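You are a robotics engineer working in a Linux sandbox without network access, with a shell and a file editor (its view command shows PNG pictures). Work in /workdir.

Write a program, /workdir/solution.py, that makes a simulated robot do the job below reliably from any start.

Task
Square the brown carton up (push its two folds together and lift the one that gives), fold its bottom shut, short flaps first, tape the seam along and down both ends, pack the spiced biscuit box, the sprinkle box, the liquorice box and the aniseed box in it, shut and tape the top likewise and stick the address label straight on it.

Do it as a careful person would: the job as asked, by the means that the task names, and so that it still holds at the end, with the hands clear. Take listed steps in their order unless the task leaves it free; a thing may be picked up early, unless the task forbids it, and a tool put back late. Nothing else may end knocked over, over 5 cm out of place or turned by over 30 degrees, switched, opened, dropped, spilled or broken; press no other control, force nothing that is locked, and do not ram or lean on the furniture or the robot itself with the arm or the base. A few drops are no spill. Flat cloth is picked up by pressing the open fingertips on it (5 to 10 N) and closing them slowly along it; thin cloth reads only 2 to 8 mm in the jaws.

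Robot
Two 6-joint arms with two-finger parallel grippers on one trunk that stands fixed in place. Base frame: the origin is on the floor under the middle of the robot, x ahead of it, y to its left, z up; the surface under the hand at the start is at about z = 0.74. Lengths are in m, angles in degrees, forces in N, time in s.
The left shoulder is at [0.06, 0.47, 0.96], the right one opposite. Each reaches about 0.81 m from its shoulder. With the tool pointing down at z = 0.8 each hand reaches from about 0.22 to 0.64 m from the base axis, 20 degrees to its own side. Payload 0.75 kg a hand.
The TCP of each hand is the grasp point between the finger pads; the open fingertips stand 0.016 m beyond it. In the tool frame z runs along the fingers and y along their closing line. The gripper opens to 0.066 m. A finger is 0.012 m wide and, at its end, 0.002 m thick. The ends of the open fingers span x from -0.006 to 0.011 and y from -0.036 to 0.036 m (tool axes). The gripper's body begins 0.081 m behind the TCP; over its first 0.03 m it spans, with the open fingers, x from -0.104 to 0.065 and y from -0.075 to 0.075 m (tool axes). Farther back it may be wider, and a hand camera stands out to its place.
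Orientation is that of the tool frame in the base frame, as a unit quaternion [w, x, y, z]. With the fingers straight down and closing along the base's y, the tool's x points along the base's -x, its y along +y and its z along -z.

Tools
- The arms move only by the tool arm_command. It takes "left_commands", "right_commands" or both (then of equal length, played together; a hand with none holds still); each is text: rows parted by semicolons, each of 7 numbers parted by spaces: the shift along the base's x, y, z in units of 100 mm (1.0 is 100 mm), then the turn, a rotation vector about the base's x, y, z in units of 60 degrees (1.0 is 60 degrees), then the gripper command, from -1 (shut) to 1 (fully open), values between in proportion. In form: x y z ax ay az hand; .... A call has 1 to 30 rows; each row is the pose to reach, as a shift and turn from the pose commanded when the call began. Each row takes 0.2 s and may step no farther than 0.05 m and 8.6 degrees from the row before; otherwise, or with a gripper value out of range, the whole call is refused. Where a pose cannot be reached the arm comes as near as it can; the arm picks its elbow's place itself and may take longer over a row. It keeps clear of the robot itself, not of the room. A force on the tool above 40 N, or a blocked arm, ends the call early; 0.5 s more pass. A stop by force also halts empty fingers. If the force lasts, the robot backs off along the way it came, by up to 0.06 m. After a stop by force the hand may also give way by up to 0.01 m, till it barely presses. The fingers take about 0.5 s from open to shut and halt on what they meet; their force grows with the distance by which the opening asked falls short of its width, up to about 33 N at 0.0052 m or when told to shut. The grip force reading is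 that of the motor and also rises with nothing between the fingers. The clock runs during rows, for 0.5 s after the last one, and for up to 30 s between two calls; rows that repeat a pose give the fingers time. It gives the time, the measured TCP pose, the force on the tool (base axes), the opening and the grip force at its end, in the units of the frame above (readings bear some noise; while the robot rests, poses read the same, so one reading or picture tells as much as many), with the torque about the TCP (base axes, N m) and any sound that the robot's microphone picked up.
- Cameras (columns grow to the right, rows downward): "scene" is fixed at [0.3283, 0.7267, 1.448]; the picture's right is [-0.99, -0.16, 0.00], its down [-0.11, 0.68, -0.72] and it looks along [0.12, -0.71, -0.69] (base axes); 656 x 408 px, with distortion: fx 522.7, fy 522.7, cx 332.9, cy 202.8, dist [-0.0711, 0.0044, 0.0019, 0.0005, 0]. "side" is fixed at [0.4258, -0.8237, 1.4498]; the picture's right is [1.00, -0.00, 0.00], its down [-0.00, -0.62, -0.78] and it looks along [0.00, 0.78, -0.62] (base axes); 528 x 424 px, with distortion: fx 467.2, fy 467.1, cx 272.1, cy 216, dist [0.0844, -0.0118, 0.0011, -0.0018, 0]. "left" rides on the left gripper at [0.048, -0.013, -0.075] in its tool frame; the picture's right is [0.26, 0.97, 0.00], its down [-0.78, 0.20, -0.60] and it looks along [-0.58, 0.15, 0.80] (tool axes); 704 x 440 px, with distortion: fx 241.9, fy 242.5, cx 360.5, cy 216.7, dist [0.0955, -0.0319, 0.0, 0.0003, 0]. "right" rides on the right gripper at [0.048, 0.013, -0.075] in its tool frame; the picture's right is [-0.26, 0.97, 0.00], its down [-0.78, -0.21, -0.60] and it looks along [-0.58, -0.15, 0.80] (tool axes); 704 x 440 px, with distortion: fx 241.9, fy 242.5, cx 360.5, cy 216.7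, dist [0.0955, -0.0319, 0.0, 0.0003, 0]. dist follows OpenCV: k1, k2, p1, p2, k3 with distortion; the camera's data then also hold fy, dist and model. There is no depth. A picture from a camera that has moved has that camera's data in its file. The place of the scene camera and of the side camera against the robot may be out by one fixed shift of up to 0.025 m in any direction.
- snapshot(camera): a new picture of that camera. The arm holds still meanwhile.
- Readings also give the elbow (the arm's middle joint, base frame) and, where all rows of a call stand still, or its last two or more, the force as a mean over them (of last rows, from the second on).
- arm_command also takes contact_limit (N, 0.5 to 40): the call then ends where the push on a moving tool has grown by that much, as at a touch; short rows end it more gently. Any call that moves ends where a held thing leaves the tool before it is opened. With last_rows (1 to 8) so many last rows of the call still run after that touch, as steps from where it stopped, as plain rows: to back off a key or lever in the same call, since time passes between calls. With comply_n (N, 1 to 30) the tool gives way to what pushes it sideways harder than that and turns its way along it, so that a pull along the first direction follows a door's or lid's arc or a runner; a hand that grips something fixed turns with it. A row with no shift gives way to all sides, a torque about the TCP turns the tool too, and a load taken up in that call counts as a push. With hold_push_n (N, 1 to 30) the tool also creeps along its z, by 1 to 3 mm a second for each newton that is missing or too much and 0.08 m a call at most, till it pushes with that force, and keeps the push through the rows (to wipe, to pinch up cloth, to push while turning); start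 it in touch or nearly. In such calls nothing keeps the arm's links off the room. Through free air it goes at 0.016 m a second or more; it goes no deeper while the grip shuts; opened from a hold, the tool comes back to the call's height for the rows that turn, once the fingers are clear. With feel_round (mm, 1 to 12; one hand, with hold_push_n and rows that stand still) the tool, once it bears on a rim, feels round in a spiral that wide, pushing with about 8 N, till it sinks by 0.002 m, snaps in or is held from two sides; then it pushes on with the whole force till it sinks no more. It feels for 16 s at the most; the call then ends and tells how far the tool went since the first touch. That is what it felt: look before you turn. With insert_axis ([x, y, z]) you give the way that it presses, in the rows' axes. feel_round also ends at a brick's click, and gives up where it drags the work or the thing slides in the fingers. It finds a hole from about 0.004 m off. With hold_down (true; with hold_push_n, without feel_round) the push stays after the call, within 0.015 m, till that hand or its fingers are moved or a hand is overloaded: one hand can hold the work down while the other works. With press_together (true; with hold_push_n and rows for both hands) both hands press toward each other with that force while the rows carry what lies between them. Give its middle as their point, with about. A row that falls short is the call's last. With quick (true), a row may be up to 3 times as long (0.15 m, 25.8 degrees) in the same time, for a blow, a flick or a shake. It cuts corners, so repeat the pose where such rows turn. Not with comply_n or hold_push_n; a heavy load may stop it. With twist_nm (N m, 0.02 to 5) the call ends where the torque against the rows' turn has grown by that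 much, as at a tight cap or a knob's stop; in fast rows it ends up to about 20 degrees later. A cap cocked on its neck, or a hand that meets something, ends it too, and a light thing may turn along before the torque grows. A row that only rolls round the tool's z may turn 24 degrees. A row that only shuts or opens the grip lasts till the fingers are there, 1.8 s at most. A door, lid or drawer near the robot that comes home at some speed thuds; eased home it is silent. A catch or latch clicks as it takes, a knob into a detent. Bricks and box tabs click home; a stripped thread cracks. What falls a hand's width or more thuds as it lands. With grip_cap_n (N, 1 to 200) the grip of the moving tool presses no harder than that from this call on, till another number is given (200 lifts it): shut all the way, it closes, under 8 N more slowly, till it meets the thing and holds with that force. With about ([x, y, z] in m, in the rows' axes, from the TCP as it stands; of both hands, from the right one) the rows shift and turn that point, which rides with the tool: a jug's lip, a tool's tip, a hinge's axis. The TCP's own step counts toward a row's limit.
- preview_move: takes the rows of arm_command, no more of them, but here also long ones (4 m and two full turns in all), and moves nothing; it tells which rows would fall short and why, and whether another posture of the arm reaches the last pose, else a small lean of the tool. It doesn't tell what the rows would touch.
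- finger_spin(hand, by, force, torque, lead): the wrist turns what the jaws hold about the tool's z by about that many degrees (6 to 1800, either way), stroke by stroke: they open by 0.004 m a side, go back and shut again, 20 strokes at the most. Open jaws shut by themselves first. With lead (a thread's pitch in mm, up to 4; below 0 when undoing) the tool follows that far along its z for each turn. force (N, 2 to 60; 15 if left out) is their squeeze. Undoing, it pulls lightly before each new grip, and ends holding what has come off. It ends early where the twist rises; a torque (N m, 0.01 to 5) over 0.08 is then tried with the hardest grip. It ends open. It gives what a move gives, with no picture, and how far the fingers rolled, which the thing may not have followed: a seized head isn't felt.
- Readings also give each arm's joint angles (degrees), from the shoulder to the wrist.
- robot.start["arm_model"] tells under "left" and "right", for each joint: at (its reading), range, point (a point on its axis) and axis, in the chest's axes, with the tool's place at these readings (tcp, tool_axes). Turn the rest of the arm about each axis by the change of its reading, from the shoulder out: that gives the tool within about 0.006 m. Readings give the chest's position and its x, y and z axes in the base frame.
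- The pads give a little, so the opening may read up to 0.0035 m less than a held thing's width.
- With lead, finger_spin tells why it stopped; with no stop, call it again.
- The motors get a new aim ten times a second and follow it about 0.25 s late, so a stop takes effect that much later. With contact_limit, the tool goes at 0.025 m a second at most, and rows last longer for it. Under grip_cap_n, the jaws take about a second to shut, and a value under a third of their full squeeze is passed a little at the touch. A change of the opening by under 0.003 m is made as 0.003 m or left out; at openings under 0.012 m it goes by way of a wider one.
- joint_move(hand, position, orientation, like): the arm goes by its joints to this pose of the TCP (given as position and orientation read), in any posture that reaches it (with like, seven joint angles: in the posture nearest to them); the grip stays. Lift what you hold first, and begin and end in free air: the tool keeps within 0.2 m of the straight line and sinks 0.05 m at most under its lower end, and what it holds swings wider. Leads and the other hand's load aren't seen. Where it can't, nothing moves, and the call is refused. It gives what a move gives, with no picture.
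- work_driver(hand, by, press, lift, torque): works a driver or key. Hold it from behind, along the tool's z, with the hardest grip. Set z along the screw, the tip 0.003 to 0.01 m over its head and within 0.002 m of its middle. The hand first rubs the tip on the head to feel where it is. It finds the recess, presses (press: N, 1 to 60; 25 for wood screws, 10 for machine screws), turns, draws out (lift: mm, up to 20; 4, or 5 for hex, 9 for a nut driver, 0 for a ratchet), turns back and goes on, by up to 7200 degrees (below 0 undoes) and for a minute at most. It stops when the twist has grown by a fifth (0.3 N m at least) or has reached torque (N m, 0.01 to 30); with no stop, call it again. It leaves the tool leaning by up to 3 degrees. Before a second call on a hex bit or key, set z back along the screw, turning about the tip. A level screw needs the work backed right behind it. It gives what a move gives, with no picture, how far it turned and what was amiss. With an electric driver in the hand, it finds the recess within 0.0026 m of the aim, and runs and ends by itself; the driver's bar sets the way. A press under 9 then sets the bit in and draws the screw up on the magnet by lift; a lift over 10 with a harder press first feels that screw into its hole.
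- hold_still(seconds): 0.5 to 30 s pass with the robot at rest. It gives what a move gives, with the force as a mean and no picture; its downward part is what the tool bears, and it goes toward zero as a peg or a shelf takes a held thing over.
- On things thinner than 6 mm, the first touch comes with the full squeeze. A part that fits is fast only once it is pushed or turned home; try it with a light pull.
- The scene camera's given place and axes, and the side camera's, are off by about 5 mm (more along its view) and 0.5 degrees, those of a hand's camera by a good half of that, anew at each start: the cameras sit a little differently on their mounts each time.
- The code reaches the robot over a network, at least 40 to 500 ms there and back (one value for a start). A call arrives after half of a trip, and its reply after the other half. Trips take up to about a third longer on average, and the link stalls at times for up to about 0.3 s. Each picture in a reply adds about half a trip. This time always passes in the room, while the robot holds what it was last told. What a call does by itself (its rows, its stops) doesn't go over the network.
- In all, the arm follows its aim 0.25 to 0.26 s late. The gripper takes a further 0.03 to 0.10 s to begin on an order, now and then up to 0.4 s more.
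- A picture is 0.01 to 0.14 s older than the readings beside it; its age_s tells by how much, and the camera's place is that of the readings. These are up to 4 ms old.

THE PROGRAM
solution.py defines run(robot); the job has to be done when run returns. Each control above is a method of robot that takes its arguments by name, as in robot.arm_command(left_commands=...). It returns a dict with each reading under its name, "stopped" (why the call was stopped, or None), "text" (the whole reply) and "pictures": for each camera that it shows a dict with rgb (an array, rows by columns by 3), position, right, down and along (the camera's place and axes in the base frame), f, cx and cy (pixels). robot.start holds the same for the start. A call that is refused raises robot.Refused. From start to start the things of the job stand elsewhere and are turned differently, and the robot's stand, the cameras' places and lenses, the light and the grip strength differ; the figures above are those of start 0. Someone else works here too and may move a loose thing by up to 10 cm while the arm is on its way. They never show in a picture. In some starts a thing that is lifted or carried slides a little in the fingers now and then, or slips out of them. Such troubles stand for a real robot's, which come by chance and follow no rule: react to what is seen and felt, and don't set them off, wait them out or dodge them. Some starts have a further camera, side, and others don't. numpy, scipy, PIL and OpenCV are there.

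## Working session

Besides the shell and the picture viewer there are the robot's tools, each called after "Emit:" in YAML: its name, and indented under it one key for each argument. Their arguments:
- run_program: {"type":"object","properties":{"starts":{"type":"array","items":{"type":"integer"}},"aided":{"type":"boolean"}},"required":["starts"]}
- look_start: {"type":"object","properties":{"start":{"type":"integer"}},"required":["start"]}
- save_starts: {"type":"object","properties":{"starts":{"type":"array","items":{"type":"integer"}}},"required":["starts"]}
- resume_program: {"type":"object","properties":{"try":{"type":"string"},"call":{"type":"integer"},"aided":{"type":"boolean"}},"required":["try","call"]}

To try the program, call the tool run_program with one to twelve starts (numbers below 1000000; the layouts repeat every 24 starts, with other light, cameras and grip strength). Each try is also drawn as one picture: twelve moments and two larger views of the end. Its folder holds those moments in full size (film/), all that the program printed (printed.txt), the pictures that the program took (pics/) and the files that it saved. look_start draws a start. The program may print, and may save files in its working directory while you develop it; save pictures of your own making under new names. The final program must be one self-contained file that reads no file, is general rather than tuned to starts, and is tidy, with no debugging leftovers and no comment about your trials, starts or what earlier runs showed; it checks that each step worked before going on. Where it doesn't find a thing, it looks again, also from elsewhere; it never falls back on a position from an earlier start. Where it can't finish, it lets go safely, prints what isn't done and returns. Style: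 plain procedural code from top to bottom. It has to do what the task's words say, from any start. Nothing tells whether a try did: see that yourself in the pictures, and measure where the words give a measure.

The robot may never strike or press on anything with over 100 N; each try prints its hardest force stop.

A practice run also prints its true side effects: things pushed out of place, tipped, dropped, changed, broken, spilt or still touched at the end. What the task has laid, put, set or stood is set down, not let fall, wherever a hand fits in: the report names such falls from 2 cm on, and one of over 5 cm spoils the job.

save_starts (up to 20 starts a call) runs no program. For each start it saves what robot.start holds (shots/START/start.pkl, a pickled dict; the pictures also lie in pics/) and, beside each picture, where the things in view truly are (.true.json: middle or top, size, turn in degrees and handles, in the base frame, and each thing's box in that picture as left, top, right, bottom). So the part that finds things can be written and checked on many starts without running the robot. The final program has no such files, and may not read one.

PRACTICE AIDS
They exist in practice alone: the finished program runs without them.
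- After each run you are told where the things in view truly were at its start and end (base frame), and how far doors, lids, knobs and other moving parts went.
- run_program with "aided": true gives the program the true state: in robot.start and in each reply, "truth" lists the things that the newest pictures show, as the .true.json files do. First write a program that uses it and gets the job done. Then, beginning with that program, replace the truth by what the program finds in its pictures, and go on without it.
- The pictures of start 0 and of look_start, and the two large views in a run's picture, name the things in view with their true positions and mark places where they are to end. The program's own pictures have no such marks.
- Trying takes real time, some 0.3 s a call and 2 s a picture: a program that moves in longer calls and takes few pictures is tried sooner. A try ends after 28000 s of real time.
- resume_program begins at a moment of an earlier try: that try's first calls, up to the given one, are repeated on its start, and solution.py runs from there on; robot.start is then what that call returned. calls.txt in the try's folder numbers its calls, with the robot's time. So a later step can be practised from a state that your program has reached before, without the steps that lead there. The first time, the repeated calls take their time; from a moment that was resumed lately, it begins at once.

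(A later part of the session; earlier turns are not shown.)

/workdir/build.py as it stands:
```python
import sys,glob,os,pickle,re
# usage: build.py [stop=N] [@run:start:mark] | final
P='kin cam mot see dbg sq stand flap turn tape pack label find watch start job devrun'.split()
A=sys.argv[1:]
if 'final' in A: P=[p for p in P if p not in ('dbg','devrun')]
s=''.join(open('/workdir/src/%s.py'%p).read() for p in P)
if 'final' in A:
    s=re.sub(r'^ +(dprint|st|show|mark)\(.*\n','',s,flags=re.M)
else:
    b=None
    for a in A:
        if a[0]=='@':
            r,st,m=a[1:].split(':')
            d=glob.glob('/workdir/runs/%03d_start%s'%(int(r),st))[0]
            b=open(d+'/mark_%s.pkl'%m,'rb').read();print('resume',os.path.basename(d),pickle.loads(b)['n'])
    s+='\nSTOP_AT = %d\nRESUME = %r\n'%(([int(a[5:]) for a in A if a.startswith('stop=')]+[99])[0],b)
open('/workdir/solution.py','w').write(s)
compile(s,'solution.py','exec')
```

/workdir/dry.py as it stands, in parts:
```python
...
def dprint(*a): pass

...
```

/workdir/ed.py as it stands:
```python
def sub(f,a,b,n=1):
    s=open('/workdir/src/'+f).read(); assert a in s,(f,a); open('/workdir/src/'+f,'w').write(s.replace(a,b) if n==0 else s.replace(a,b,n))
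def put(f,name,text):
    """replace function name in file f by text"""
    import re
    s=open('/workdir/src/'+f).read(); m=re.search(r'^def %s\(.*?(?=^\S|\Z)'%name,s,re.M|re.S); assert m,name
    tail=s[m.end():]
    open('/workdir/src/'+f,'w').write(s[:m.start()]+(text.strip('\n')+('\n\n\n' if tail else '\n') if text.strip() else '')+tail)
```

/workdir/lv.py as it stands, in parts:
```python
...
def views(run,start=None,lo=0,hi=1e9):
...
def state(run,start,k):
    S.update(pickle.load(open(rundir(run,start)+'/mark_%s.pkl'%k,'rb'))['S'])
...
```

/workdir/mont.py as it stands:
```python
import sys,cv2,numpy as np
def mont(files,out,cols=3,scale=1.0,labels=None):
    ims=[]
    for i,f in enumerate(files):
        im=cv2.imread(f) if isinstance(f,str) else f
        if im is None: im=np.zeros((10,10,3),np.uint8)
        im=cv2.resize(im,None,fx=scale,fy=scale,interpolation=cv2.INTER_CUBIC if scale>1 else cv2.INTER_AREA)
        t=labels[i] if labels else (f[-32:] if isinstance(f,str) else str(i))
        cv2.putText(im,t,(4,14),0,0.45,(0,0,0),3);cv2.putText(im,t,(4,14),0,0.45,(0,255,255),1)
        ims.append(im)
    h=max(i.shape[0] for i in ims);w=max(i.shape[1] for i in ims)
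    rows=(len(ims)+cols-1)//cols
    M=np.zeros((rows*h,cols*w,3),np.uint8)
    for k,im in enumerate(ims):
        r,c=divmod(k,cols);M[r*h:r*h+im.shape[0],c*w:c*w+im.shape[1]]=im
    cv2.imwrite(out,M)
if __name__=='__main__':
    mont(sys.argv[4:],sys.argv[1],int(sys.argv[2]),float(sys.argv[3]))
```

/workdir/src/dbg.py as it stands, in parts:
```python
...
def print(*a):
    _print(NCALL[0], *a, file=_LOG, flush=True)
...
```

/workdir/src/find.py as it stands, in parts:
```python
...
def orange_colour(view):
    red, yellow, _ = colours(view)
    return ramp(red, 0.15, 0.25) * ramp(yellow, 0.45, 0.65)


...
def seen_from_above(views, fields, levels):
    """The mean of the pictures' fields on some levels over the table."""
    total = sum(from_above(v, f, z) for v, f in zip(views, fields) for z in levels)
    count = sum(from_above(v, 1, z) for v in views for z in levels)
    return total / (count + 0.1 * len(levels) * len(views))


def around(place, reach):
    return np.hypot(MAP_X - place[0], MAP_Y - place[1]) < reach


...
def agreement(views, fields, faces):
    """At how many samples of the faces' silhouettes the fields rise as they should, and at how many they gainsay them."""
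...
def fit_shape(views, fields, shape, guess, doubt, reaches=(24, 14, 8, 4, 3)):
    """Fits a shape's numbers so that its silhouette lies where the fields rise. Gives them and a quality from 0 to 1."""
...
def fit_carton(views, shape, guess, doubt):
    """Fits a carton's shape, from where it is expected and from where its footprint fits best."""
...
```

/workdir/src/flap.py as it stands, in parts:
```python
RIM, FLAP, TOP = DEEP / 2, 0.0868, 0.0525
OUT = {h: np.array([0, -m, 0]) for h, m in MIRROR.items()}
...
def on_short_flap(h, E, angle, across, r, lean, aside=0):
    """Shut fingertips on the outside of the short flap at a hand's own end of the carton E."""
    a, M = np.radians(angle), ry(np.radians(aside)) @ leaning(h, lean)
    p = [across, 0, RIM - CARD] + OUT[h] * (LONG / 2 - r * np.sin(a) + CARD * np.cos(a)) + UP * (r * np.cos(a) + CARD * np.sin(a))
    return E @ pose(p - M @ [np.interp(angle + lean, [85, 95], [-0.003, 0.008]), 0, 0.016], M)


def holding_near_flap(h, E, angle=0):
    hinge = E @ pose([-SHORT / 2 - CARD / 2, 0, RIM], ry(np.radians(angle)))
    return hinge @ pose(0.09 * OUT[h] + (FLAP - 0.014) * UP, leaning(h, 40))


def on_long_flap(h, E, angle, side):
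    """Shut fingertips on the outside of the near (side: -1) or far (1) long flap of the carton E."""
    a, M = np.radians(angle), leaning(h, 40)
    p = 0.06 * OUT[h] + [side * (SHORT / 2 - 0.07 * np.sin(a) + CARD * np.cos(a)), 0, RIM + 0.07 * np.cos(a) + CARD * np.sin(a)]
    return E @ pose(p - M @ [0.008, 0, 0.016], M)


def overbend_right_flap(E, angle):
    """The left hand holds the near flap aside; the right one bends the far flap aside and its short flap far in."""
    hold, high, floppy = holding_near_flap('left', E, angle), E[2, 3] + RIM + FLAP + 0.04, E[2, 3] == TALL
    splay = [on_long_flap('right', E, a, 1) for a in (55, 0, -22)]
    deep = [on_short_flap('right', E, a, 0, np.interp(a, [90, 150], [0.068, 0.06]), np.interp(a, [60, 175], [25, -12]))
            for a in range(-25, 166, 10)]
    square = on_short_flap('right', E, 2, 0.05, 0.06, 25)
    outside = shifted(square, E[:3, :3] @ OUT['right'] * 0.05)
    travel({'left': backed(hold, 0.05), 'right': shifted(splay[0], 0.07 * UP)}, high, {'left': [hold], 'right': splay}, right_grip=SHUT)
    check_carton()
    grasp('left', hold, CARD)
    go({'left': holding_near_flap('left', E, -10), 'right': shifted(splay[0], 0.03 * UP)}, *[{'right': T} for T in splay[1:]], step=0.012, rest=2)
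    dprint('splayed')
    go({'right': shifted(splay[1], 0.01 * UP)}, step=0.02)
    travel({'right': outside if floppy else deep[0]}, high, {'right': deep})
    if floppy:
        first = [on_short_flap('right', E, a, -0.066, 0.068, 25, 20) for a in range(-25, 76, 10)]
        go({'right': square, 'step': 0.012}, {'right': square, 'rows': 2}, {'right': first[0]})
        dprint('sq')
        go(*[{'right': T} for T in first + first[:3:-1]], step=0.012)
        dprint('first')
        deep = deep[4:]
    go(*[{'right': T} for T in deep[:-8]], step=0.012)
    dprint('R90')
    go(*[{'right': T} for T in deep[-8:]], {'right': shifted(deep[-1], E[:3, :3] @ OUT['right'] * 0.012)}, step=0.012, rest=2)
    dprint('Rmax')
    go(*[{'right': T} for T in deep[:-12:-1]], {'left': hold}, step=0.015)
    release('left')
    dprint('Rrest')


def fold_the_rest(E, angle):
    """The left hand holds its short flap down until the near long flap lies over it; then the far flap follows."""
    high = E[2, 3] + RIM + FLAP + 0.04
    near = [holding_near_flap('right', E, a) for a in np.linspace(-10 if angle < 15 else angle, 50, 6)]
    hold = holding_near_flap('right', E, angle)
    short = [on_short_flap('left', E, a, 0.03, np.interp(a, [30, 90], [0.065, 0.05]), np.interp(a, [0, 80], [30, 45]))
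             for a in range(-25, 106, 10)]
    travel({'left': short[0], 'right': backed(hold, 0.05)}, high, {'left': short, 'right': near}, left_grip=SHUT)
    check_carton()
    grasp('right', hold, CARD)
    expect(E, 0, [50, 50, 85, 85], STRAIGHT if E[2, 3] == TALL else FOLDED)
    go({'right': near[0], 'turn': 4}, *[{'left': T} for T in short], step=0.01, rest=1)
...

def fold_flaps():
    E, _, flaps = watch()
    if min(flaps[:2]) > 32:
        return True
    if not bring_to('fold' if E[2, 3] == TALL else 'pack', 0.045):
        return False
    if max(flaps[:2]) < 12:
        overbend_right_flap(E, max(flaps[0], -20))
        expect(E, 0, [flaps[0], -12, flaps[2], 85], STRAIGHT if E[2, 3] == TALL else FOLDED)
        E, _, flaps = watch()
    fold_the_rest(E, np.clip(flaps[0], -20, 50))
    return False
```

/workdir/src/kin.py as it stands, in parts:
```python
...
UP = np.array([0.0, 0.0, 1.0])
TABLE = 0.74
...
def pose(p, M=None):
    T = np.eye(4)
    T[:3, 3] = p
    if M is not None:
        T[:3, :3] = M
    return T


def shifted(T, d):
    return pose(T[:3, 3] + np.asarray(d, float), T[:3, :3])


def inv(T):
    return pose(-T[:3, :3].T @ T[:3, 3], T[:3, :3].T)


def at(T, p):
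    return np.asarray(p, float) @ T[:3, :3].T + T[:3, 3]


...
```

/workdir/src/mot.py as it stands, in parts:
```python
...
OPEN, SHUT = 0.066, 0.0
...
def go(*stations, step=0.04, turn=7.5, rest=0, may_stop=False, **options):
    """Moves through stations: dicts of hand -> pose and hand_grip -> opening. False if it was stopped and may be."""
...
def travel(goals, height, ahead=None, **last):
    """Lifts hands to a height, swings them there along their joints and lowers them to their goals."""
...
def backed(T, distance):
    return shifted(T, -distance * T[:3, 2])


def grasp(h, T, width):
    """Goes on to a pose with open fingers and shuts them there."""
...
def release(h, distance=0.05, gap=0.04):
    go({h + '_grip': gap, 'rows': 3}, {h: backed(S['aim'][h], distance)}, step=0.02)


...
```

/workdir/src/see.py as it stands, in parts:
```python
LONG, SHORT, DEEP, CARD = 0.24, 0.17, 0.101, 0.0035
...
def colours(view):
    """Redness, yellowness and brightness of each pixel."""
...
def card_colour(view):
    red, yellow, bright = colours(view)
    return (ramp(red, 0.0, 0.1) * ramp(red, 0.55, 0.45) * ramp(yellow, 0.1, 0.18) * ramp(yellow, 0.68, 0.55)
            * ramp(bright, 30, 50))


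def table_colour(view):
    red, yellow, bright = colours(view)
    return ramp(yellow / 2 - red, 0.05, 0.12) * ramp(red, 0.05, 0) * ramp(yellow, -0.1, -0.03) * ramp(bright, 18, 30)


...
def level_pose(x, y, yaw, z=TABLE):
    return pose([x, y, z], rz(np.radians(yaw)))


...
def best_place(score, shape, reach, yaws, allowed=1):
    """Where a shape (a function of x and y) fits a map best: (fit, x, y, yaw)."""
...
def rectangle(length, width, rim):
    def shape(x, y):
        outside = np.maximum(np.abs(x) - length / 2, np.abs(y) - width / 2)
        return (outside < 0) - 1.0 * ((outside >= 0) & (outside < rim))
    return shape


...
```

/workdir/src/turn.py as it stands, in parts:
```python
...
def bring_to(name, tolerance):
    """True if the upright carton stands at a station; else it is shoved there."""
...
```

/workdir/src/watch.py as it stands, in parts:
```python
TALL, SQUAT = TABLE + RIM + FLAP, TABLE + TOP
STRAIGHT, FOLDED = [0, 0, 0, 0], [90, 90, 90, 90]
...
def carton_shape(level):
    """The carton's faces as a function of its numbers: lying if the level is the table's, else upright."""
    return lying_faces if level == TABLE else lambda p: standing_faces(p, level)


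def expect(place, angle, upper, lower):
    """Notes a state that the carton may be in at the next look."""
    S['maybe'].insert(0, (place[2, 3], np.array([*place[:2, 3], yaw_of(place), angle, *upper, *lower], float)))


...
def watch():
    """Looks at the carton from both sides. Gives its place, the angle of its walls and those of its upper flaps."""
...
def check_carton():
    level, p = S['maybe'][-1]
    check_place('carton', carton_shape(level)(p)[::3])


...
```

```bash
cd /workdir; grep -n '^def ' src/see.py src/kin.py src/cam.py src/find.py | cut -c1-110; cat src/see.py | sed -n '1,170p'
```

```text
src/see.py:12:def clear_of_fingers(view):
src/see.py:23:def colours(view):
src/see.py:32:def ramp(v, a, b):
src/see.py:36:def card_colour(view):
src/see.py:42:def table_colour(view):
src/see.py:47:def warmth(view):
src/see.py:52:def edge_samples(a, b, inward, spacing=0.006):
src/see.py:59:def across_edges(view, samples):
src/see.py:66:def find_edges(view, field, samples, reach, least=0.04):
src/see.py:81:def edge_misses(view, P, found, T=None):
src/see.py:86:def descend(misses, x, scale):
src/see.py:96:def level_pose(x, y, yaw, z=TABLE):
src/see.py:100:def flat_outline():
src/see.py:113:def calibrate(views, place, doubt=(60, 60, 20)):
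src/see.py:150:def from_above(view, field, z):
src/see.py:156:def best_place(score, shape, reach, yaws, allowed=1):
src/see.py:170:def rectangle(length, width, rim):
src/see.py:177:def find_flat_carton(views):
src/see.py:187:def clear_of_shoulder(h, place):
src/see.py:192:def survey_poses(h, target, count):
src/see.py:214:def sighting(h, place, target, dip=15):
src/kin.py:17:def unit(v):
src/kin.py:22:def rot(axis, deg):
src/kin.py:26:def rotvec(M):
src/kin.py:30:def from_quat(q):
src/kin.py:34:def frame(z, x=None, y=None):
src/kin.py:42:def pose(p, M=None):
src/kin.py:50:def shifted(T, d):
src/kin.py:54:def inv(T):
src/kin.py:58:def at(T, p):
src/kin.py:62:def between(A, B, s):
src/kin.py:67:def yaw_of(T):
src/kin.py:71:def apart(A, B):
src/kin.py:76:def rx(a):
src/kin.py:81:def ry(a):
src/kin.py:86:def rz(a):
src/kin.py:96:def fk(h, q, chain=False):
src/kin.py:108:def ik(h, T):
src/kin.py:131:def small_pose(x):
src/cam.py:3:def make_view(pic):
src/cam.py:11:def project(view, P, T=None):
src/cam.py:25:def rays(view, uv):
src/cam.py:30:def on_level(view, uv, z):
src/cam.py:35:def sample(img, uv):
src/find.py:3:def blue_colour(view):
src/find.py:8:def red_colour(view):
src/find.py:13:def yellow_colour(view):
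src/find.py:18:def orange_colour(view):
src/find.py:23:def grey_colour(view):
src/find.py:28:def whiteness(view):
src/find.py:34:def seen_from_above(views, fields, levels):
src/find.py:41:def around(place, reach):
src/find.py:45:def cuboid(xs, ys, zs):
src/find.py:50:def disc(middle, radius):
src/find.py:55:def rim_samples(faces):
src/find.py:62:def on_silhouette(view, samples):
src/find.py:75:def agreement(views, fields, faces):
src/find.py:85:def fit_shape(views, fields, shape, guess, doubt, reaches=(24, 14, 8, 4, 3)):
src/find.py:104:def find_box(views, name, near=None):
src/find.py:123:def gun_faces():
src/find.py:129:def gun_in_hand(view):
src/find.py:141:def find_gun(views):
src/find.py:153:def label_face():
src/find.py:157:def fit_label(views, level, near, yaws):
src/find.py:167:def find_label(views):
src/find.py:174:def carton_faces(shear, upper, lower):
src/find.py:189:def lying_tube(x, y, yaw, angle):
src/find.py:195:def lying_faces(p):
src/find.py:199:def standing_faces(p, level):
src/find.py:203:def fit_carton(views, shape, guess, doubt):


LONG, SHORT, DEEP, CARD = 0.24, 0.17, 0.101, 0.0035
FINGER = np.array([(x, y, z) for z, xs, ys in ((0.018, (-0.008, 0.011), (-0.002, 0.005)),
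                                                (-0.035, (-0.011, 0.028), (-0.002, 0.026)),
                                                (-0.062, (-0.014, 0.034), (-0.002, 0.036)))
                   for x in xs for y in ys])
LENS = {h: pose([0.048, 0.013 * m, -0.075], frame([-0.577, -0.1535 * m, 0.802], x=[-0.257 * m, 0.966, 0]))
        for h, m in MIRROR.items()}


def clear_of_fingers(view):
    """1 where a picture isn't covered by the fingers of its own hand."""
    mask = np.ones(view['rgb'].shape[:2], np.uint8)
    if view['camera'] in HANDS:
        for side in (1, -1):
            c = at(inv(LENS[view['camera']]), (FINGER + [0, view['opening'] / 2, 0]) * [1, side, 1])
            uv = c[:, :2] / np.maximum(c[:, 2:], 0.004) * 1.04 * view['K'][0, 0] + view['K'][:2, 2]
            cv2.fillConvexPoly(mask, cv2.convexHull(uv.astype(np.int32)), 0)
    return cv2.erode(mask, np.ones((11, 11), np.uint8))


def colours(view):
    """Redness, yellowness and brightness of each pixel."""
    if 'colours' not in view:
        f = cv2.GaussianBlur(view['rgb'].astype(np.float32), (0, 0), 0.8) + 4
        view['colours'] = np.log(f[..., 0] / f[..., 1]), np.log(f[..., 1] / f[..., 2]), f.max(2)
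        view['clear'] = clear_of_fingers(view).astype(np.float32)
    return view['colours']


def ramp(v, a, b):
    return np.clip((v - a) / (b - a), 0, 1)


def card_colour(view):
    red, yellow, bright = colours(view)
    return (ramp(red, 0.0, 0.1) * ramp(red, 0.55, 0.45) * ramp(yellow, 0.1, 0.18) * ramp(yellow, 0.68, 0.55)
            * ramp(bright, 30, 50))


def table_colour(view):
    red, yellow, bright = colours(view)
    return ramp(yellow / 2 - red, 0.05, 0.12) * ramp(red, 0.05, 0) * ramp(yellow, -0.1, -0.03) * ramp(bright, 18, 30)


def warmth(view):
    f = view['rgb'].astype(np.float32)
    return cv2.GaussianBlur(2 * f[..., 0] - f[..., 1] - f[..., 2], (0, 0), 0.6) / 100


def edge_samples(a, b, inward, spacing=0.006):
    """Points along an edge, each with a second point along it and a third inside its face."""
    a, b = np.array(a, float), np.array(b, float)
    P = a + (b - a) * np.linspace(0.07, 0.93, max(3, int(np.linalg.norm(b - a) / spacing)))[:, None]
    return np.stack([P, P + 0.002 * unit(b - a), P + 0.002 * unit(inward)], 1)


def across_edges(view, samples):
    """The pixels of edge samples and the directions from them into their faces."""
    p, along, inside = np.moveaxis(project(view, samples), 1, 0)
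    n = (along - p)[:, ::-1] * [-1, 1]
    return p, n * (np.sign(((inside - p) * n).sum(1)) / (np.linalg.norm(n, axis=1) + 1e-9))[:, None]


def find_edges(view, field, samples, reach, least=0.04):
    """Searches across each edge sample for the steepest rise of a field toward its inside."""
    p, n = across_edges(view, samples)
    s = np.arange(-reach - 3, reach + 3.01, 0.5)
    uv = p[:, None] + n[:, None] * s[:, None]
    seen = cv2.erode((sample(view['clear'], uv) > 0.99).astype(np.uint8), np.ones((1, 11), np.uint8), borderValue=0)
    rise = gaussian_filter1d(sample(field, uv), 1.5 if reach < 10 else 3, axis=1, order=1) * seen
    k = np.clip((rise * (1 - 0.4 * np.abs(s) / reach)).argmax(1), 1, len(s) - 2)
    i = np.arange(len(k))
    a, b, c = rise[i, k - 1], rise[i, k], rise[i, k + 1]
    good = np.flatnonzero((b > least) & (a > 0) & (c > 0))
    at_s = s[k] + np.clip(0.25 * (a - c) / np.minimum(a - 2 * b + c, -1e-6), -0.25, 0.25)
    return good, (p + n * at_s[:, None])[good], n[good]


def edge_misses(view, P, found, T=None):
    good, uv, n = found
    return np.nan_to_num(((project(view, P[good], T) - uv) * n).sum(1), nan=50.0)


def descend(misses, x, scale):
    """Robust steps toward the least misses, for unknowns that are scaled by how doubtful they are."""
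    for _ in range(3):
        r = np.concatenate(misses(x))
        J = np.array([np.concatenate(misses(x + d)) - r for d in np.eye(len(x)) * 0.01]).T / 0.01
        w = 1 / (1 + (r / scale) ** 2) / (4 * scale) ** 2
        x = x - np.linalg.solve(J.T @ (J * w[:, None]) + np.eye(len(x)), J.T @ (w * r) + x)
    return x


def level_pose(x, y, yaw, z=TABLE):
    return pose([x, y, z], rz(np.radians(yaw)))


def flat_outline():
    """The upper outline of the flat carton, about the middle of its lower long wall."""
    low, high, a, d, c = 2 * CARD, 0.0132, LONG / 2, LONG / 2 - SHORT, -LONG / 2 - SHORT
    edges = [edge_samples([-0.05, a + 0.0005, low], [0.05, a + 0.0005, low], [0, -1, 0]),
             edge_samples([-0.05, c - 0.0005, high], [0.05, c - 0.0005, high], [0, 1, 0])]
    for s in (1, -1):
        edges += [edge_samples([s * 0.134, a - 0.003, low], [s * 0.134, d + 0.003, high], [-s, 0, 0]),
                  edge_samples([s * 0.1372, d - 0.003, high], [s * 0.1372, c + 0.003, high], [-s, 0, 0]),
                  edge_samples([s * 0.055, a - 0.003, low], [s * 0.133, a - 0.003, low], [0, -1, 0]),
                  edge_samples([s * 0.055, c + 0.003, high], [s * 0.137, c + 0.003, high], [0, 1, 0])]
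    return np.concatenate(edges)


def calibrate(views, place, doubt=(60, 60, 20)):
    """Fits joint offsets, camera mounts and the flat carton's place to pictures of its outline."""
    cameras = sorted({v['camera'] for v in views})
    outline = flat_outline()
    spread = list(doubt) + [1.2, 0.8, 0.8, 2.5, 2.5, 5, 7, 7, 0.7] * 2
    for camera in cameras:
        spread += [3.5, 3.5, 5, 0.3, 0.3, 0.3] if camera in HANDS else [15, 15, 15, 0.6, 0.6, 0.6]
    spread = np.array(spread)

    def unpack(x):
        x = x * spread
        C = level_pose(place[0] + x[0] / 1000, place[1] + x[1] / 1000, place[2] + x[2])
        return C, dict(zip(HANDS, x[3:21].reshape(2, 9))), dict(zip(cameras, x[21:].reshape(-1, 6)))

    def misses(x):
        C, offset, mount = unpack(x)
        P = at(C, outline[:, 0])
        return [edge_misses(v, P, f, camera_pose(v, offset.get(v['camera']), mount[v['camera']]))
                for v, f in zip(views, found)]

    x = np.zeros(len(spread))
    for reach in (50, 35, 20, 10, 5, 3):
        C, offset, mount = unpack(x)
        found = []
        for v in views:
            v['T'] = camera_pose(v, offset.get(v['camera']), mount[v['camera']])
            coarse = card_colour(v) * (1 - table_colour(v))
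            found.append(find_edges(v, coarse if reach > 8 else warmth(v), at(C, outline), reach))
        x = descend(misses, x, max(reach / 5, 0.5))
    agree = [int((np.abs(r) < 1).sum()) for r in misses(x)]
    return (*unpack(x), agree)


CELL = 0.004
MAP_X, MAP_Y = np.meshgrid(np.arange(0.1, 0.9, CELL), np.arange(-0.76, 0.72, CELL))


def from_above(view, field, z):
    """A field of a picture laid out on a level over the table; 0 where it isn't seen."""
    colours(view)
    return sample(field * view['clear'], project(view, np.stack([MAP_X, MAP_Y, np.full(MAP_X.shape, z)], -1)))


def best_place(score, shape, reach, yaws, allowed=1):
    """Where a shape (a function of x and y) fits a map best: (fit, x, y, yaw)."""
    n = int(reach / CELL)
    X, Y = np.meshgrid(np.arange(-n, n + 1) * CELL, np.arange(-n, n + 1) * CELL)
    best = (-9.0,)
    for yaw in yaws:
        c, s = np.cos(np.radians(yaw)), np.sin(np.radians(yaw))
        kernel = shape(c * X + s * Y, c * Y - s * X).astype(np.float32)
        fit = cv2.filter2D(score, -1, kernel / np.abs(kernel).sum(), borderType=cv2.BORDER_CONSTANT) * allowed
        k = fit.argmax()
        best = max(best, (fit.flat[k], MAP_X.flat[k], MAP_Y.flat[k], yaw))
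    return best


def rectangle(length, width, rim):
```

```bash
cd /workdir; sed -n '34,102p;174,230p' src/find.py
```

```text
def seen_from_above(views, fields, levels):
    """The mean of the pictures' fields on some levels over the table."""
    total = sum(from_above(v, f, z) for v, f in zip(views, fields) for z in levels)
    count = sum(from_above(v, 1, z) for v in views for z in levels)
    return total / (count + 0.1 * len(levels) * len(views))


def around(place, reach):
    return np.hypot(MAP_X - place[0], MAP_Y - place[1]) < reach


def cuboid(xs, ys, zs):
    corners = np.array(list(itertools.product(xs, ys, zs)), float)
    return corners[[[0, 1, 3, 2], [4, 5, 7, 6], [0, 1, 5, 4], [2, 3, 7, 6], [0, 2, 6, 4], [1, 3, 7, 5]]]


def disc(middle, radius):
    rim = np.array([rz(a)[:, 0] * radius * 1.007 + middle for a in np.radians(np.arange(0, 361, 15))])
    return np.array([[middle, *rim[k:k + 3]] for k in range(0, 24, 2)])


def rim_samples(faces):
    """Edge samples round each of some four-cornered faces."""
    along = (np.roll(faces, -1, 1) - faces)[:, :, None]
    P = faces[:, :, None] + along * np.linspace(0.08, 0.92, 10)[:, None]
    return np.stack([P, P + 0.02 * along, P + 0.02 * (faces.mean(1)[:, None, None] - P)], 3).reshape(-1, 3, 3)


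def on_silhouette(view, samples):
    """Which edge samples bound the picture of the faces, with the pixels just inside and just outside them."""
    p, n = across_edges(view, samples)
    covered = np.zeros(view['clear'].shape, np.uint8)
    for face in p.reshape(-1, 40, 2):
        face = face[np.isfinite(face[:, 0])]
        if len(face) > 2:
            cv2.fillPoly(covered, [np.round(face).astype(np.int32)], 1)
    uv = p[:, None] + n[:, None] * np.array([3, -3, -6])[:, None]
    chosen = np.flatnonzero((sample(view['clear'], uv) > 0.99).all(1) & (sample(covered, uv)[:, 1:] == 0).all(1))
    return chosen, uv[chosen, :2]


def agreement(views, fields, faces):
    """At how many samples of the faces' silhouettes the fields rise as they should, and at how many they gainsay them."""
    samples, counts = rim_samples(faces), np.zeros(2)
    for v, field in zip(views, fields):
        uv = on_silhouette(v, samples)[1]
        inside, outside = sample(field, uv).T if len(uv) else np.zeros((2, 1))
        counts += (inside - outside > 0.6).sum(), ((inside < -0.5) | (outside > 0.5)).sum()
    return counts


def fit_shape(views, fields, shape, guess, doubt, reaches=(24, 14, 8, 4, 3)):
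    """Fits a shape's numbers so that its silhouette lies where the fields rise. Gives them and a quality from 0 to 1."""
    n, x = len(guess), np.zeros(len(guess) + 2 * len(views))
    slack = np.array([[0.8 if v['camera'] in HANDS else 2.5] for v in views])

    def misses(x):
        P = rim_samples(shape(guess + x[:n] * doubt))[:, 0]
        return [edge_misses(v, P[k], f) + f[2] @ shift for v, (k, f), shift in zip(views, found, x[n:].reshape(-1, 2) * slack)]

    for reach in reaches:
        samples, found = rim_samples(shape(guess + x[:n] * doubt)), []
        for v, field in zip(views, fields):
            k = np.append(on_silhouette(v, samples)[0], 0)
            found.append((k, find_edges(v, field, samples[k], reach)))
        x = descend(misses, x, max(reach / 5, 0.7))
    agree, differ = agreement(views, fields, shape(guess + x[:n] * doubt))
    return guess + x[:n] * doubt, agree / (agree + differ + 10)

def carton_faces(shear, upper, lower):
    """The walls and flaps of the upright carton; flaps are given by their angles: near, far, left, right."""
    a = np.radians(shear)
    x, y = (SHORT / 2 + CARD * np.cos(a)) * rz(a)[:, 0], np.array([0, LONG / 2 + CARD * np.cos(a), 0])
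    faces = []
    for k, (out, half) in enumerate(((-x, y), (x, y), (y, x), (-y, x))):
        inward = unit(np.cross(half, UP)) * -np.sign(np.cross(half, UP) @ out)
        faces.append([out + i * half + j * TOP * UP for i, j in ((-1, -1), (1, -1), (1, 1), (-1, 1))])
        for up, angle in ((UP, np.radians(upper[k])), (-UP, np.radians(lower[k]))):
            hinge, edge = out + up * (RIM + 0.002 * np.sin(angle)), half - unit(half) * 0.005
            free = (FLAP if k < 2 else FLAP - CARD) * (up * np.cos(angle) + inward * np.sin(angle))
            faces.append([hinge - edge, hinge + edge, hinge + edge + free, hinge - edge + free])
    return np.array(faces)


def lying_tube(x, y, yaw, angle):
    """The middle of the tube that lies on a long wall at x and y, with its short walls raised by an angle."""
    t = np.radians(angle)
    return level_pose(x, y, yaw) @ pose([0, -SHORT / 2 * np.cos(t), SIDE * np.sin(t) + CARD * np.cos(t) ** 2])


def lying_faces(p):
    return at(lying_tube(*p[:4]) @ pose([0, 0, 0], ry(-np.pi / 2)), carton_faces(p[3] - 90, p[4:8], p[8:12]))


def standing_faces(p, level):
    return at(level_pose(*p[:3], level), carton_faces(p[3], p[4:8], p[8:12]))


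def fit_carton(views, shape, guess, doubt):
    """Fits a carton's shape, from where it is expected and from where its footprint fits best."""
    fields, corners = [card_colour(v) + orange_colour(v) - table_colour(v) for v in views], shape(guess).reshape(-1, 3)
    own = at(inv(level_pose(*guess[:3])), corners)
    levels = TABLE + own[:, 2].max() * np.array([0.2, 0.5, 0.8])
    _, *place = best_place(seen_from_above(views, fields, levels), rectangle(*np.ptp(own[:, :2], axis=0), 0.04), 0.3,
                           guess[2] + np.arange(-56, 57, 7), around(corners.mean(0), 0.2))
    middle = (own.max(0) + own.min(0)) / 2
    other = np.array([*at(level_pose(*place), -middle)[:2], place[2], *guess[3:]])
    p, quality = max((fit_shape(views, fields, shape, g, doubt) for g in (guess, other)), key=lambda fit: fit[1])
    bent = p.copy()
    for k, changes in ((3, np.arange(-28, 29, 4)), *[(k, np.arange(-25, 96, 6) - p[k]) for k in range(4, 8)]):
        tried = [bent + np.eye(12)[k] * change for change in (0, *changes)]
        scores = [agreement(views, fields, shape(t)) @ [1, -1] for t in tried]
        bent = tried[np.argmax(scores)] if max(scores) > scores[0] + 8 else bent
    return max((p, quality), fit_shape(views, fields, shape, bent, doubt) if (bent != p).any() else (p, 0), key=lambda fit: fit[1])
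```

```bash
cd /workdir; cat > t11.py <<'EOF'
from lv import *
import time,itertools
for start,lo,hi in ((2,160,172),(0,166,180),(3,166,180),(18,159,173)):
    V=views(105,start,lo,hi); state(105,start,7)
    ns=sorted(v['n'] for v in V)
    level,guess=V[-1]['maybe'][0]
    TR=V[-1]['TR']; print(start,len(V),'guess',guess[:4],'truth',TR['brown carton']['centre'],TR['brown carton']['yaw']+90,TR['brown carton left wall']['now']-90)
    for v in V: colours(v)
    shape=carton_shape(level); doubt=[0.02, 0.02, 10, 8, *[12] * 4, *[3] * 4]
    t=time.time(); p,q=fit_carton(V,shape,guess,doubt); print(' fit_carton %.1fs'%(time.time()-t),q,p[:4])
    fields=[card_colour(v) + orange_colour(v) - table_colour(v) for v in V]
    t=time.time()
    def score(g): return agreement(V,fields,shape(g))@[1,-1]
    G=[guess+np.array([dx,dy,dyaw,sh-guess[3],*[0]*8]) for dx in np.arange(-3,4)*0.02 for dy in np.arange(-3,4)*0.02 for dyaw in (-12,0,12) for sh in (-14,0,14)]
    sc=[score(g) for g in G]; print(' grid %.1fs'%(time.time()-t))
    for k in np.argsort(sc)[::-1][:4]:
        t=time.time();p,q=fit_shape(V,fields,shape,G[k],doubt); print('  ',sc[k],G[k][:4],'->%.2f'%q,p[:4],'%.1fs'%(time.time()-t))
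EOF
python3 t11.py
```

```text
2 8 guess [ 0.344 -0.101 18.377 -7.968] truth [0.221, -0.087, 0.876] 22.0 11.700000000000003
 fit_carton 1.8s 0.33083511777301927 [  0.338  -0.033 -14.72   -3.886]
 grid 1.6s
   485.0 [ 0.304 -0.041 18.377 14.   ] ->0.85 [ 0.297 -0.041 21.981 12.093] 0.5s
   -121.0 [ 0.284 -0.041 30.377  0.   ] ->0.85 [ 0.296 -0.041 22.207 11.995] 0.4s
   -278.0 [ 0.284 -0.041 30.377 14.   ] ->0.85 [ 0.296 -0.041 22.367 11.962] 0.4s
   -318.0 [ 0.284 -0.041 18.377  0.   ] ->0.85 [ 0.297 -0.041 22.02  12.039] 0.4s
0 8 guess [  0.346  -0.094  17.67  -10.403] truth [0.222, -0.076, 0.876] 23.0 11.400000000000006
 fit_carton 1.9s 0.8229166666666666 [ 0.295 -0.033 22.125 10.259]
 grid 1.7s
   116.0 [ 0.286 -0.034 29.67  14.   ] ->0.82 [ 0.294 -0.03  23.187 11.671] 0.4s
   -96.0 [ 0.286 -0.054 29.67  14.   ] ->0.82 [ 0.294 -0.03  23.147 11.659] 0.4s
   -138.0 [ 0.306 -0.034 17.67  14.   ] ->0.81 [ 0.294 -0.03  23.109 11.71 ] 0.4s
   -140.0 [  0.286  -0.034  17.67  -14.   ] ->0.83 [ 0.295 -0.03  22.48  11.054] 0.4s
3 8 guess [ 0.341 -0.103 20.297 -8.794] truth [0.23, -0.095, 0.876] 27.0 10.400000000000006
 fit_carton 1.9s 0.5471264367816092 [  0.312  -0.042  88.999 -14.432]
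 grid 1.6s
   261.0 [ 0.301 -0.063 32.297 14.   ] ->0.92 [ 0.298 -0.046 27.628 10.123] 0.4s
   260.0 [ 0.301 -0.043 32.297 14.   ] ->0.91 [ 0.298 -0.046 27.757 10.107] 0.4s
   226.0 [ 0.281 -0.043 32.297  0.   ] ->0.91 [ 0.298 -0.046 27.499 10.066] 0.4s
   174.0 [ 0.281 -0.063 32.297  0.   ] ->0.91 [ 0.298 -0.046 27.503 10.077] 0.5s
18 8 guess [ 0.367 -0.089 16.131 -9.077] truth [0.227, -0.046, 0.871] 12.0 5.0
 fit_carton 2.2s 0.9075993091537133 [ 0.316 -0.015 12.076  5.756]
 grid 1.9s
   163.0 [ 0.307 -0.049 28.131 14.   ] ->0.91 [ 0.315 -0.014 12.382  6.267] 0.5s
   55.0 [ 0.307 -0.029 16.131  0.   ] ->0.91 [ 0.316 -0.014 12.037  5.751] 0.5s
   -12.0 [ 0.307 -0.029  4.131  0.   ] ->0.91 [ 0.316 -0.014 11.98   5.731] 0.5s
   -189.0 [ 0.307 -0.069 28.131 14.   ] ->0.73 [ 0.314 -0.028 16.093 12.251] 0.5s
```

```bash
cd /workdir; python3 - <<'EOF'
from ed import *
put('src/flap.py','overbend_right_flap','''def overbend_right_flap(E, angle):
    """While the left hand holds the near flap, the right one bends its short flap so far in that it stays down."""
    hold, high = holding_near_flap('left', E, angle), E[2, 3] + RIM + FLAP + 0.04
    deep = [on_short_flap('right', E, a, 0, np.interp(a, [90, 150], [0.068, 0.06]), np.interp(a, [60, 175], [25, -12]))
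            for a in range(-25, 166, 10)]
    if E[2, 3] == TALL:
        # The open tube folds flat under a push anywhere but beside the held wall.
        first = [on_short_flap('right', E, a, -0.075, 0.068, 25, 20) for a in (*range(-25, 66, 10), 45, 25, 10)]
    else:
        # Long flaps that lean inward would catch the short ones.
        first = [on_long_flap('right', E, a, 1) for a in (55, 0, -22, 0)]
        first[0] = shifted(first[0], 0.06 * UP)
    travel({'left': backed(hold, 0.05), 'right': first[0]}, high, {'left': [hold], 'right': first + deep}, right_grip=SHUT)
    check_carton()
    grasp('left', hold, CARD)
    if E[2, 3] == TALL:
        go(*[{'right': T} for T in first[:-3]], step=0.012)
        dprint('first')
        go(*[{'right': T} for T in first[-3:] + deep[4:-8]], step=0.012)
    else:
        go({'left': holding_near_flap('left', E, -10), 'right': shifted(first[0], -0.03 * UP)}, *[{'right': T} for T in first[1:]], step=0.012)
        dprint('splayed')
        travel({'right': deep[0]}, high, {'right': deep})
        go(*[{'right': T} for T in deep[:-8]], step=0.012)
    dprint('R90')
    go(*[{'right': T} for T in deep[-8:]], {'right': shifted(deep[-1], E[:3, :3] @ OUT['right'] * 0.012)}, step=0.012, rest=2, contact_limit=28)
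    dprint('Rmax')
    go(*[{'right': T} for T in deep[:-12:-1]], {'left': hold}, step=0.015)
    release('left')
    dprint('Rrest')
''')
sub('src/flap.py',"0.09 * OUT[h] + (FLAP","0.08 * OUT[h] + (FLAP")
sub('src/flap.py',"    near = [holding_near_flap('right', E, a) for a in np.linspace(-10 if angle < 15 else angle, 50, 6)]",
"    aside = angle if angle > 15 else -3 if E[2, 3] == TALL else -10\n    near = [holding_near_flap('right', E, a) for a in np.linspace(aside, 50, 6)]")
put('src/flap.py','fold_flaps','''def fold_flaps():
    E, _, flaps = watch()
    if min(flaps[:2]) > 32:
        return True
    if not bring_to('fold' if E[2, 3] == TALL else 'pack', 0.045):
        return False
    E, shear, flaps = watch()
    if max(flaps[:2]) < 12:
        E = E @ pose([0, -SHORT / 2 * np.sin(np.radians(shear)), 0])
        overbend_right_flap(E, max(flaps[0], -20))
        expect(E, 0, [flaps[0], flaps[1], flaps[2], 85], STRAIGHT if E[2, 3] == TALL else FOLDED)
        E, _, flaps = watch()
    fold_the_rest(E, np.clip(flaps[0], -20, 50))
    return False
''')
put('src/find.py','fit_carton','''def fit_carton(views, shape, guess, doubt):
    """Fits a carton's shape from where it is expected, from where its footprint fits and, if need be, from all round."""
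    fields, corners = [card_colour(v) + orange_colour(v) - table_colour(v) for v in views], shape(guess).reshape(-1, 3)

    def score(p):
        return agreement(views, fields, shape(p)) @ [1, -1]

    def best_fit(guesses):
        return max((fit_shape(views, fields, shape, g, doubt) for g in guesses), key=lambda fit: fit[1])

    own = at(inv(level_pose(*guess[:3])), corners)
    levels = TABLE + own[:, 2].max() * np.array([0.2, 0.5, 0.8])
    _, *place = best_place(seen_from_above(views, fields, levels), rectangle(*np.ptp(own[:, :2], axis=0), 0.04), 0.3,
                           guess[2] + np.arange(-56, 57, 7), around(corners.mean(0), 0.2))
    middle = (own.max(0) + own.min(0)) / 2
    fits = [best_fit([guess, np.array([*at(level_pose(*place), -middle)[:2], place[2], *guess[3:]])])]
    if fits[0][1] < 0.7:
        steps = itertools.product(*[np.arange(-4, 5) * 0.025] * 2, (-15, 0, 15), (-20, 0, 20))
        fits.append(best_fit(sorted((guess + np.pad(step, (0, 8)) for step in steps), key=score)[-3:]))
    bent = p = max(fits, key=lambda fit: fit[1])[0]
    for k, changes in ((3, np.arange(-28, 29, 4)), *[(k, np.arange(-25, 96, 6) - p[k]) for k in range(4, 8)]):
        tried = [bent + np.eye(12)[k] * change for change in (0, *changes)]
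        scores = [score(t) for t in tried]
        bent = tried[np.argmax(scores)] if max(scores) > scores[0] + 8 else bent
    if (bent != p).any():
        fits.append(best_fit([bent]))
    return max(fits, key=lambda fit: fit[1])
''')
EOF
python3 t11.py | grep -v '^   '; cat src/turn.py; python3 build.py stop=9 @105:0:7
```

```text
2 8 guess [ 0.344 -0.101 18.377 -7.968] truth [0.221, -0.087, 0.876] 22.0 11.700000000000003
 fit_carton 2.1s 0.33083511777301927 [  0.338  -0.033 -14.72   -3.886]
 grid 1.8s
0 8 guess [  0.346  -0.094  17.67  -10.403] truth [0.222, -0.076, 0.876] 23.0 11.400000000000006
 fit_carton 2.0s 0.8229166666666666 [ 0.295 -0.033 22.125 10.259]
 grid 1.7s
3 8 guess [ 0.341 -0.103 20.297 -8.794] truth [0.23, -0.095, 0.876] 27.0 10.400000000000006
 fit_carton 1.9s 0.5471264367816092 [  0.312  -0.042  88.999 -14.432]
 grid 1.7s
18 8 guess [ 0.367 -0.089 16.131 -9.077] truth [0.227, -0.046, 0.871] 12.0 5.0
 fit_carton 2.3s 0.9075993091537133 [ 0.316 -0.015 12.076  5.756]
 grid 2.1s


END, SIDE = LONG / 2 + CARD, SHORT / 2 + CARD


def on_corners(E, gap, tilt=58):
    """Both hands with open fingers astride two opposite upright edges of the carton E."""
    goals, t = {}, np.radians(tilt)
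    for h in HANDS:
        out = -MIRROR[h] * unit([1, 1, 0])
        M = frame(-out * np.cos(t) - UP * np.sin(t), x=-UP)
        corner = -MIRROR[h] * np.array([SIDE, END, 0]) + 0.005 * UP
        goals[h] = E @ pose(corner + out * (gap - OPEN / 2) - M @ [-0.003, 0, 0.016], M)
    return goals


def shove(E, goal):
    """Slides the carton from E to a goal."""
    way = [on_corners(between(E, goal, s), -0.003) for s in np.linspace(0, 1, 7)]
    travel(on_corners(E, 0.05), E[2, 3] + 0.15, {h: [s[h] for s in way] for h in HANDS}, left_grip=OPEN, right_grip=OPEN)
    settle(on_corners(E, 0.05), 0.003)
    check_carton()
    expect(goal, 0, *S['maybe'][0][1][4:].reshape(2, 4))
    go(on_corners(E, 0.015), dict(way[0], step=0.007), rest=1)
    dprint('caged')
    go(*way[1:], step=0.015, turn=6, rest=2)
    dprint('shoved')
    go(dict(on_corners(goal, 0.015), step=0.007), on_corners(goal, 0.05))


def pinching(F, tilt, gap):
    """Both hands with open fingertips end-on at the end walls of a carton, on the y axis of F."""
    goals, t = {}, np.radians(tilt)
    for h in HANDS:
        M = frame(-OUT[h] * np.cos(t) - UP * np.sin(t), x=-UP)
        goals[h] = F @ pose(OUT[h] * (END + gap) - M @ [0, 0, 0.016], M)
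    return goals


def rolled(place, angle, lift=0.0):
    """The carton over a place on the table, rolled by an angle from standing on its bottom."""
    M = ry(np.radians(angle))
    corners = np.array([(x, 0, z) for x in (-SIDE, SIDE) for z in (-TOP, RIM + FLAP)]) @ M.T
    return place @ pose([-corners[:, 0].mean(), 0, lift - corners[:, 2].min()], M)


def quarter_roll(start, end, first, last, point, outcome):
    """Pinches the carton at a point of its end walls and rolls it from one angle and place to another."""
    way = []
    for s in np.linspace(0, 1, 13):
        angle = first + (last - first) * np.clip(1.2 * s - 0.1, 0, 1)
        C = rolled(between(start, end, s), angle, np.interp(s, [0, 0.1, 0.85, 1], [0, 0.03, 0.03, -0.002]))
        way.append((C @ pose(point, ry(np.radians(-last))), np.interp(s, [0.5, 1], [0, 15])))
    stations = [pinching(*w, -0.018) for w in way]
    travel(pinching(*way[0], 0.03), 1.0, {h: [s[h] for s in stations] for h in HANDS}, left_grip=0.056, right_grip=0.056)
    settle(pinching(*way[0], 0.03), 0.003)
    check_carton()
    expect(*outcome)
    go(pinching(*way[0], 0.01), dict(stations[0], step=0.007), rest=1)
    dprint('pinched')
    go(*stations[1:], step=0.015, turn=6, rest=2)
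    dprint('carried')
    go(dict(pinching(way[-1][0], 20, 0.008), step=0.007), pinching(way[-1][0], 25, 0.035))


def bring_to(name, tolerance):
    """True if the upright carton stands at a station; else it is shoved there."""
    E = watch()[0]
    if apart(E, station(name, E[2, 3])) < tolerance:
        return True
    shove(E, station(name, E[2, 3]))
    return False


def turn_over():
    """Rolls the carton from its top flaps on to its side, and from there on to its taped bottom."""
    E, goal = watch()[0], station('pack')
    start = shifted(E, (TABLE - E[2, 3]) * UP)
    if E[2, 3] == TALL and bring_to('turn', 0.025):
        quarter_roll(start, goal, 180, 90, [-0.035, 0, -0.005], (goal @ pose([(TOP - RIM - FLAP) / 2, 0, 0]), 90, FOLDED, STRAIGHT))
    elif E[2, 3] == TABLE:
        quarter_roll(start @ pose([(RIM + FLAP - TOP) / 2, 0, 0]), goal, 90, 0, [-0.045, 0, 0.032], (station('pack', SQUAT), 0, STRAIGHT, FOLDED))
    return E[2, 3] == SQUAT
resume 105_start0 148Traceback (most recent call last):
  File "<stdin>", line 2, in <module>
  File "/workdir/ed.py", line 6, in put
    s=open('/workdir/src/'+f).read(); m=re.search(r'^def %s\(.*?(?=^\S|\Z)'%name,s,re.M|re.S); assert m,name
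      ~~~~^^^^^^^^^^^^^^^^^^^
FileNotFoundError: [Errno 2] No such file or directory: '/workdir/src/src/flap.py'
```

Emit:
resume_program:
  try: "105_start0"
  call: 148
  aided: true

```text
start 0: the program ran to its end; ended at 480 s after 152 calls; force stops 4, the hardest at 50 N; side effects: parcel is still touched; picture: runs/109_start0/film.png
truly, at the start (base frame, m): brown carton middle [0.339, -0.108, 0.742], turned -88.0 degrees; spiced biscuit box middle [0.395, 0.128, 0.76], turned 179.0 degrees; brown carton inside top [0.294, -0.109, 0.828], turned -88.0 degrees; sprinkle box middle [0.26, 0.277, 0.76], turned -170.0 degrees; liquorice box middle [0.46, 0.296, 0.755], turned -80.0 degrees; aniseed box middle [0.536, 0.037, 0.756], turned 128.0 degrees; address label middle [0.635, -0.374, 0.815], turned -123.0 degrees; brown carton back wall middle [0.343, -0.278, 0.752], turned to 178.0 degrees (shut 90.0, open 0.0); brown carton back top flap middle [0.437, -0.276, 0.752], turned to 0.0 degrees (shut 90.0, open 0.0); brown carton front top flap middle [0.432, -0.106, 0.742], turned to 0.0 degrees (shut 90.0, open 0.0); brown carton left wall middle [0.338, -0.073, 0.749], turned to 2.0 degrees (shut 90.0, open 0.0); brown carton right wall middle [0.344, -0.313, 0.745], turned to 2.0 degrees (shut 90.0, open 0.0); brown carton left top flap middle [0.428, -0.071, 0.749], turned to 0.0 degrees (shut 90.0, open 0.0); brown carton right top flap middle [0.434, -0.311, 0.745], turned to -0.0 degrees (shut 90.0, open 0.0); brown carton back bottom flap middle [0.249, -0.28, 0.752], turned to 0.0 degrees (shut 90.0, open 0.0); brown carton front bottom flap middle [0.245, -0.111, 0.742], turned to 0.0 degrees (shut 90.0, open 0.0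)
truly, at the end (base frame, m): brown carton middle [0.228, -0.099, 0.876], turned -64.0 degrees; spiced biscuit box middle [0.414, 0.398, 0.76], turned 19.0 degrees; brown carton inside top [0.306, -0.061, 0.921], turned -64.0 degrees; sprinkle box middle [0.26, 0.277, 0.76], turned -170.0 degrees; liquorice box middle [0.46, 0.296, 0.755], turned -80.0 degrees; aniseed box middle [0.559, 0.328, 0.756], turned 104.0 degrees; address label middle [0.635, -0.374, 0.815], turned -123.0 degrees; brown carton right bottom flap middle [0.346, -0.15, 0.966], turned to 6.0 degrees (shut 90.0, open 0.0); brown carton right wall middle [0.349, -0.154, 0.876], turned to 103.0 degrees (shut 90.0, open 0.0); brown carton front bottom flap middle [0.227, -0.099, 0.97], turned to -0.7 degrees (shut 90.0, open 0.0); brown carton left bottom flap middle [0.242, 0.065, 0.966], turned to 0.5 degrees (shut 90.0, open 0.0); brown carton right top flap middle [0.35, -0.155, 0.787], turned to -1.4 degrees (shut 90.0, open 0.0); brown carton left wall middle [0.242, 0.065, 0.876], turned to 103.0 degrees (shut 90.0, open 0.0); brown carton back bottom flap middle [0.367, 0.012, 0.97], turned to -5.9 degrees (shut 90.0, open 0.0); brown carton back wall middle [0.363, 0.01, 0.876], turned to 77.0 degrees (shut 90.0, open 0.0); brown carton front top flap middle [0.228, -0.098, 0.783], turned to 0.8 degrees (shut 90.0, open 0.0)
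truly, parts that move: brown carton back wall turns from 90 (shut) to 0 (open) degrees: 178 at the start, 52.9 to 178 on the way, 77 at the end; brown carton back top flap turns from 90 (shut) to 0 (open) degrees: 0 at the start, 0 to 3.3 on the way, 1.3 at the end; brown carton front top flap turns from 90 (shut) to 0 (open) degrees: 0 at the start, -0.3 to 8.9 on the way, 0.8 at the end; brown carton left wall turns from 90 (shut) to 0 (open) degrees: 2 at the start, 2 to 127.1 on the way, 103 at the end; brown carton right wall turns from 90 (shut) to 0 (open) degrees: 2 at the start, 2 to 127.1 on the way, 103 at the end; brown carton left top flap turns from 90 (shut) to 0 (open) degrees: 0 at the start, 0 to 0 on the way, -0 at the end; brown carton right top flap turns from 90 (shut) to 0 (open) degrees: -0 at the start, -3.5 to -0 on the way, -1.4 at the end; brown carton back bottom flap turns from 90 (shut) to 0 (open) degrees: 0 at the start, -18.9 to 0.9 on the way, -5.9 at the end
NOT DONE fold the bottom shut
```

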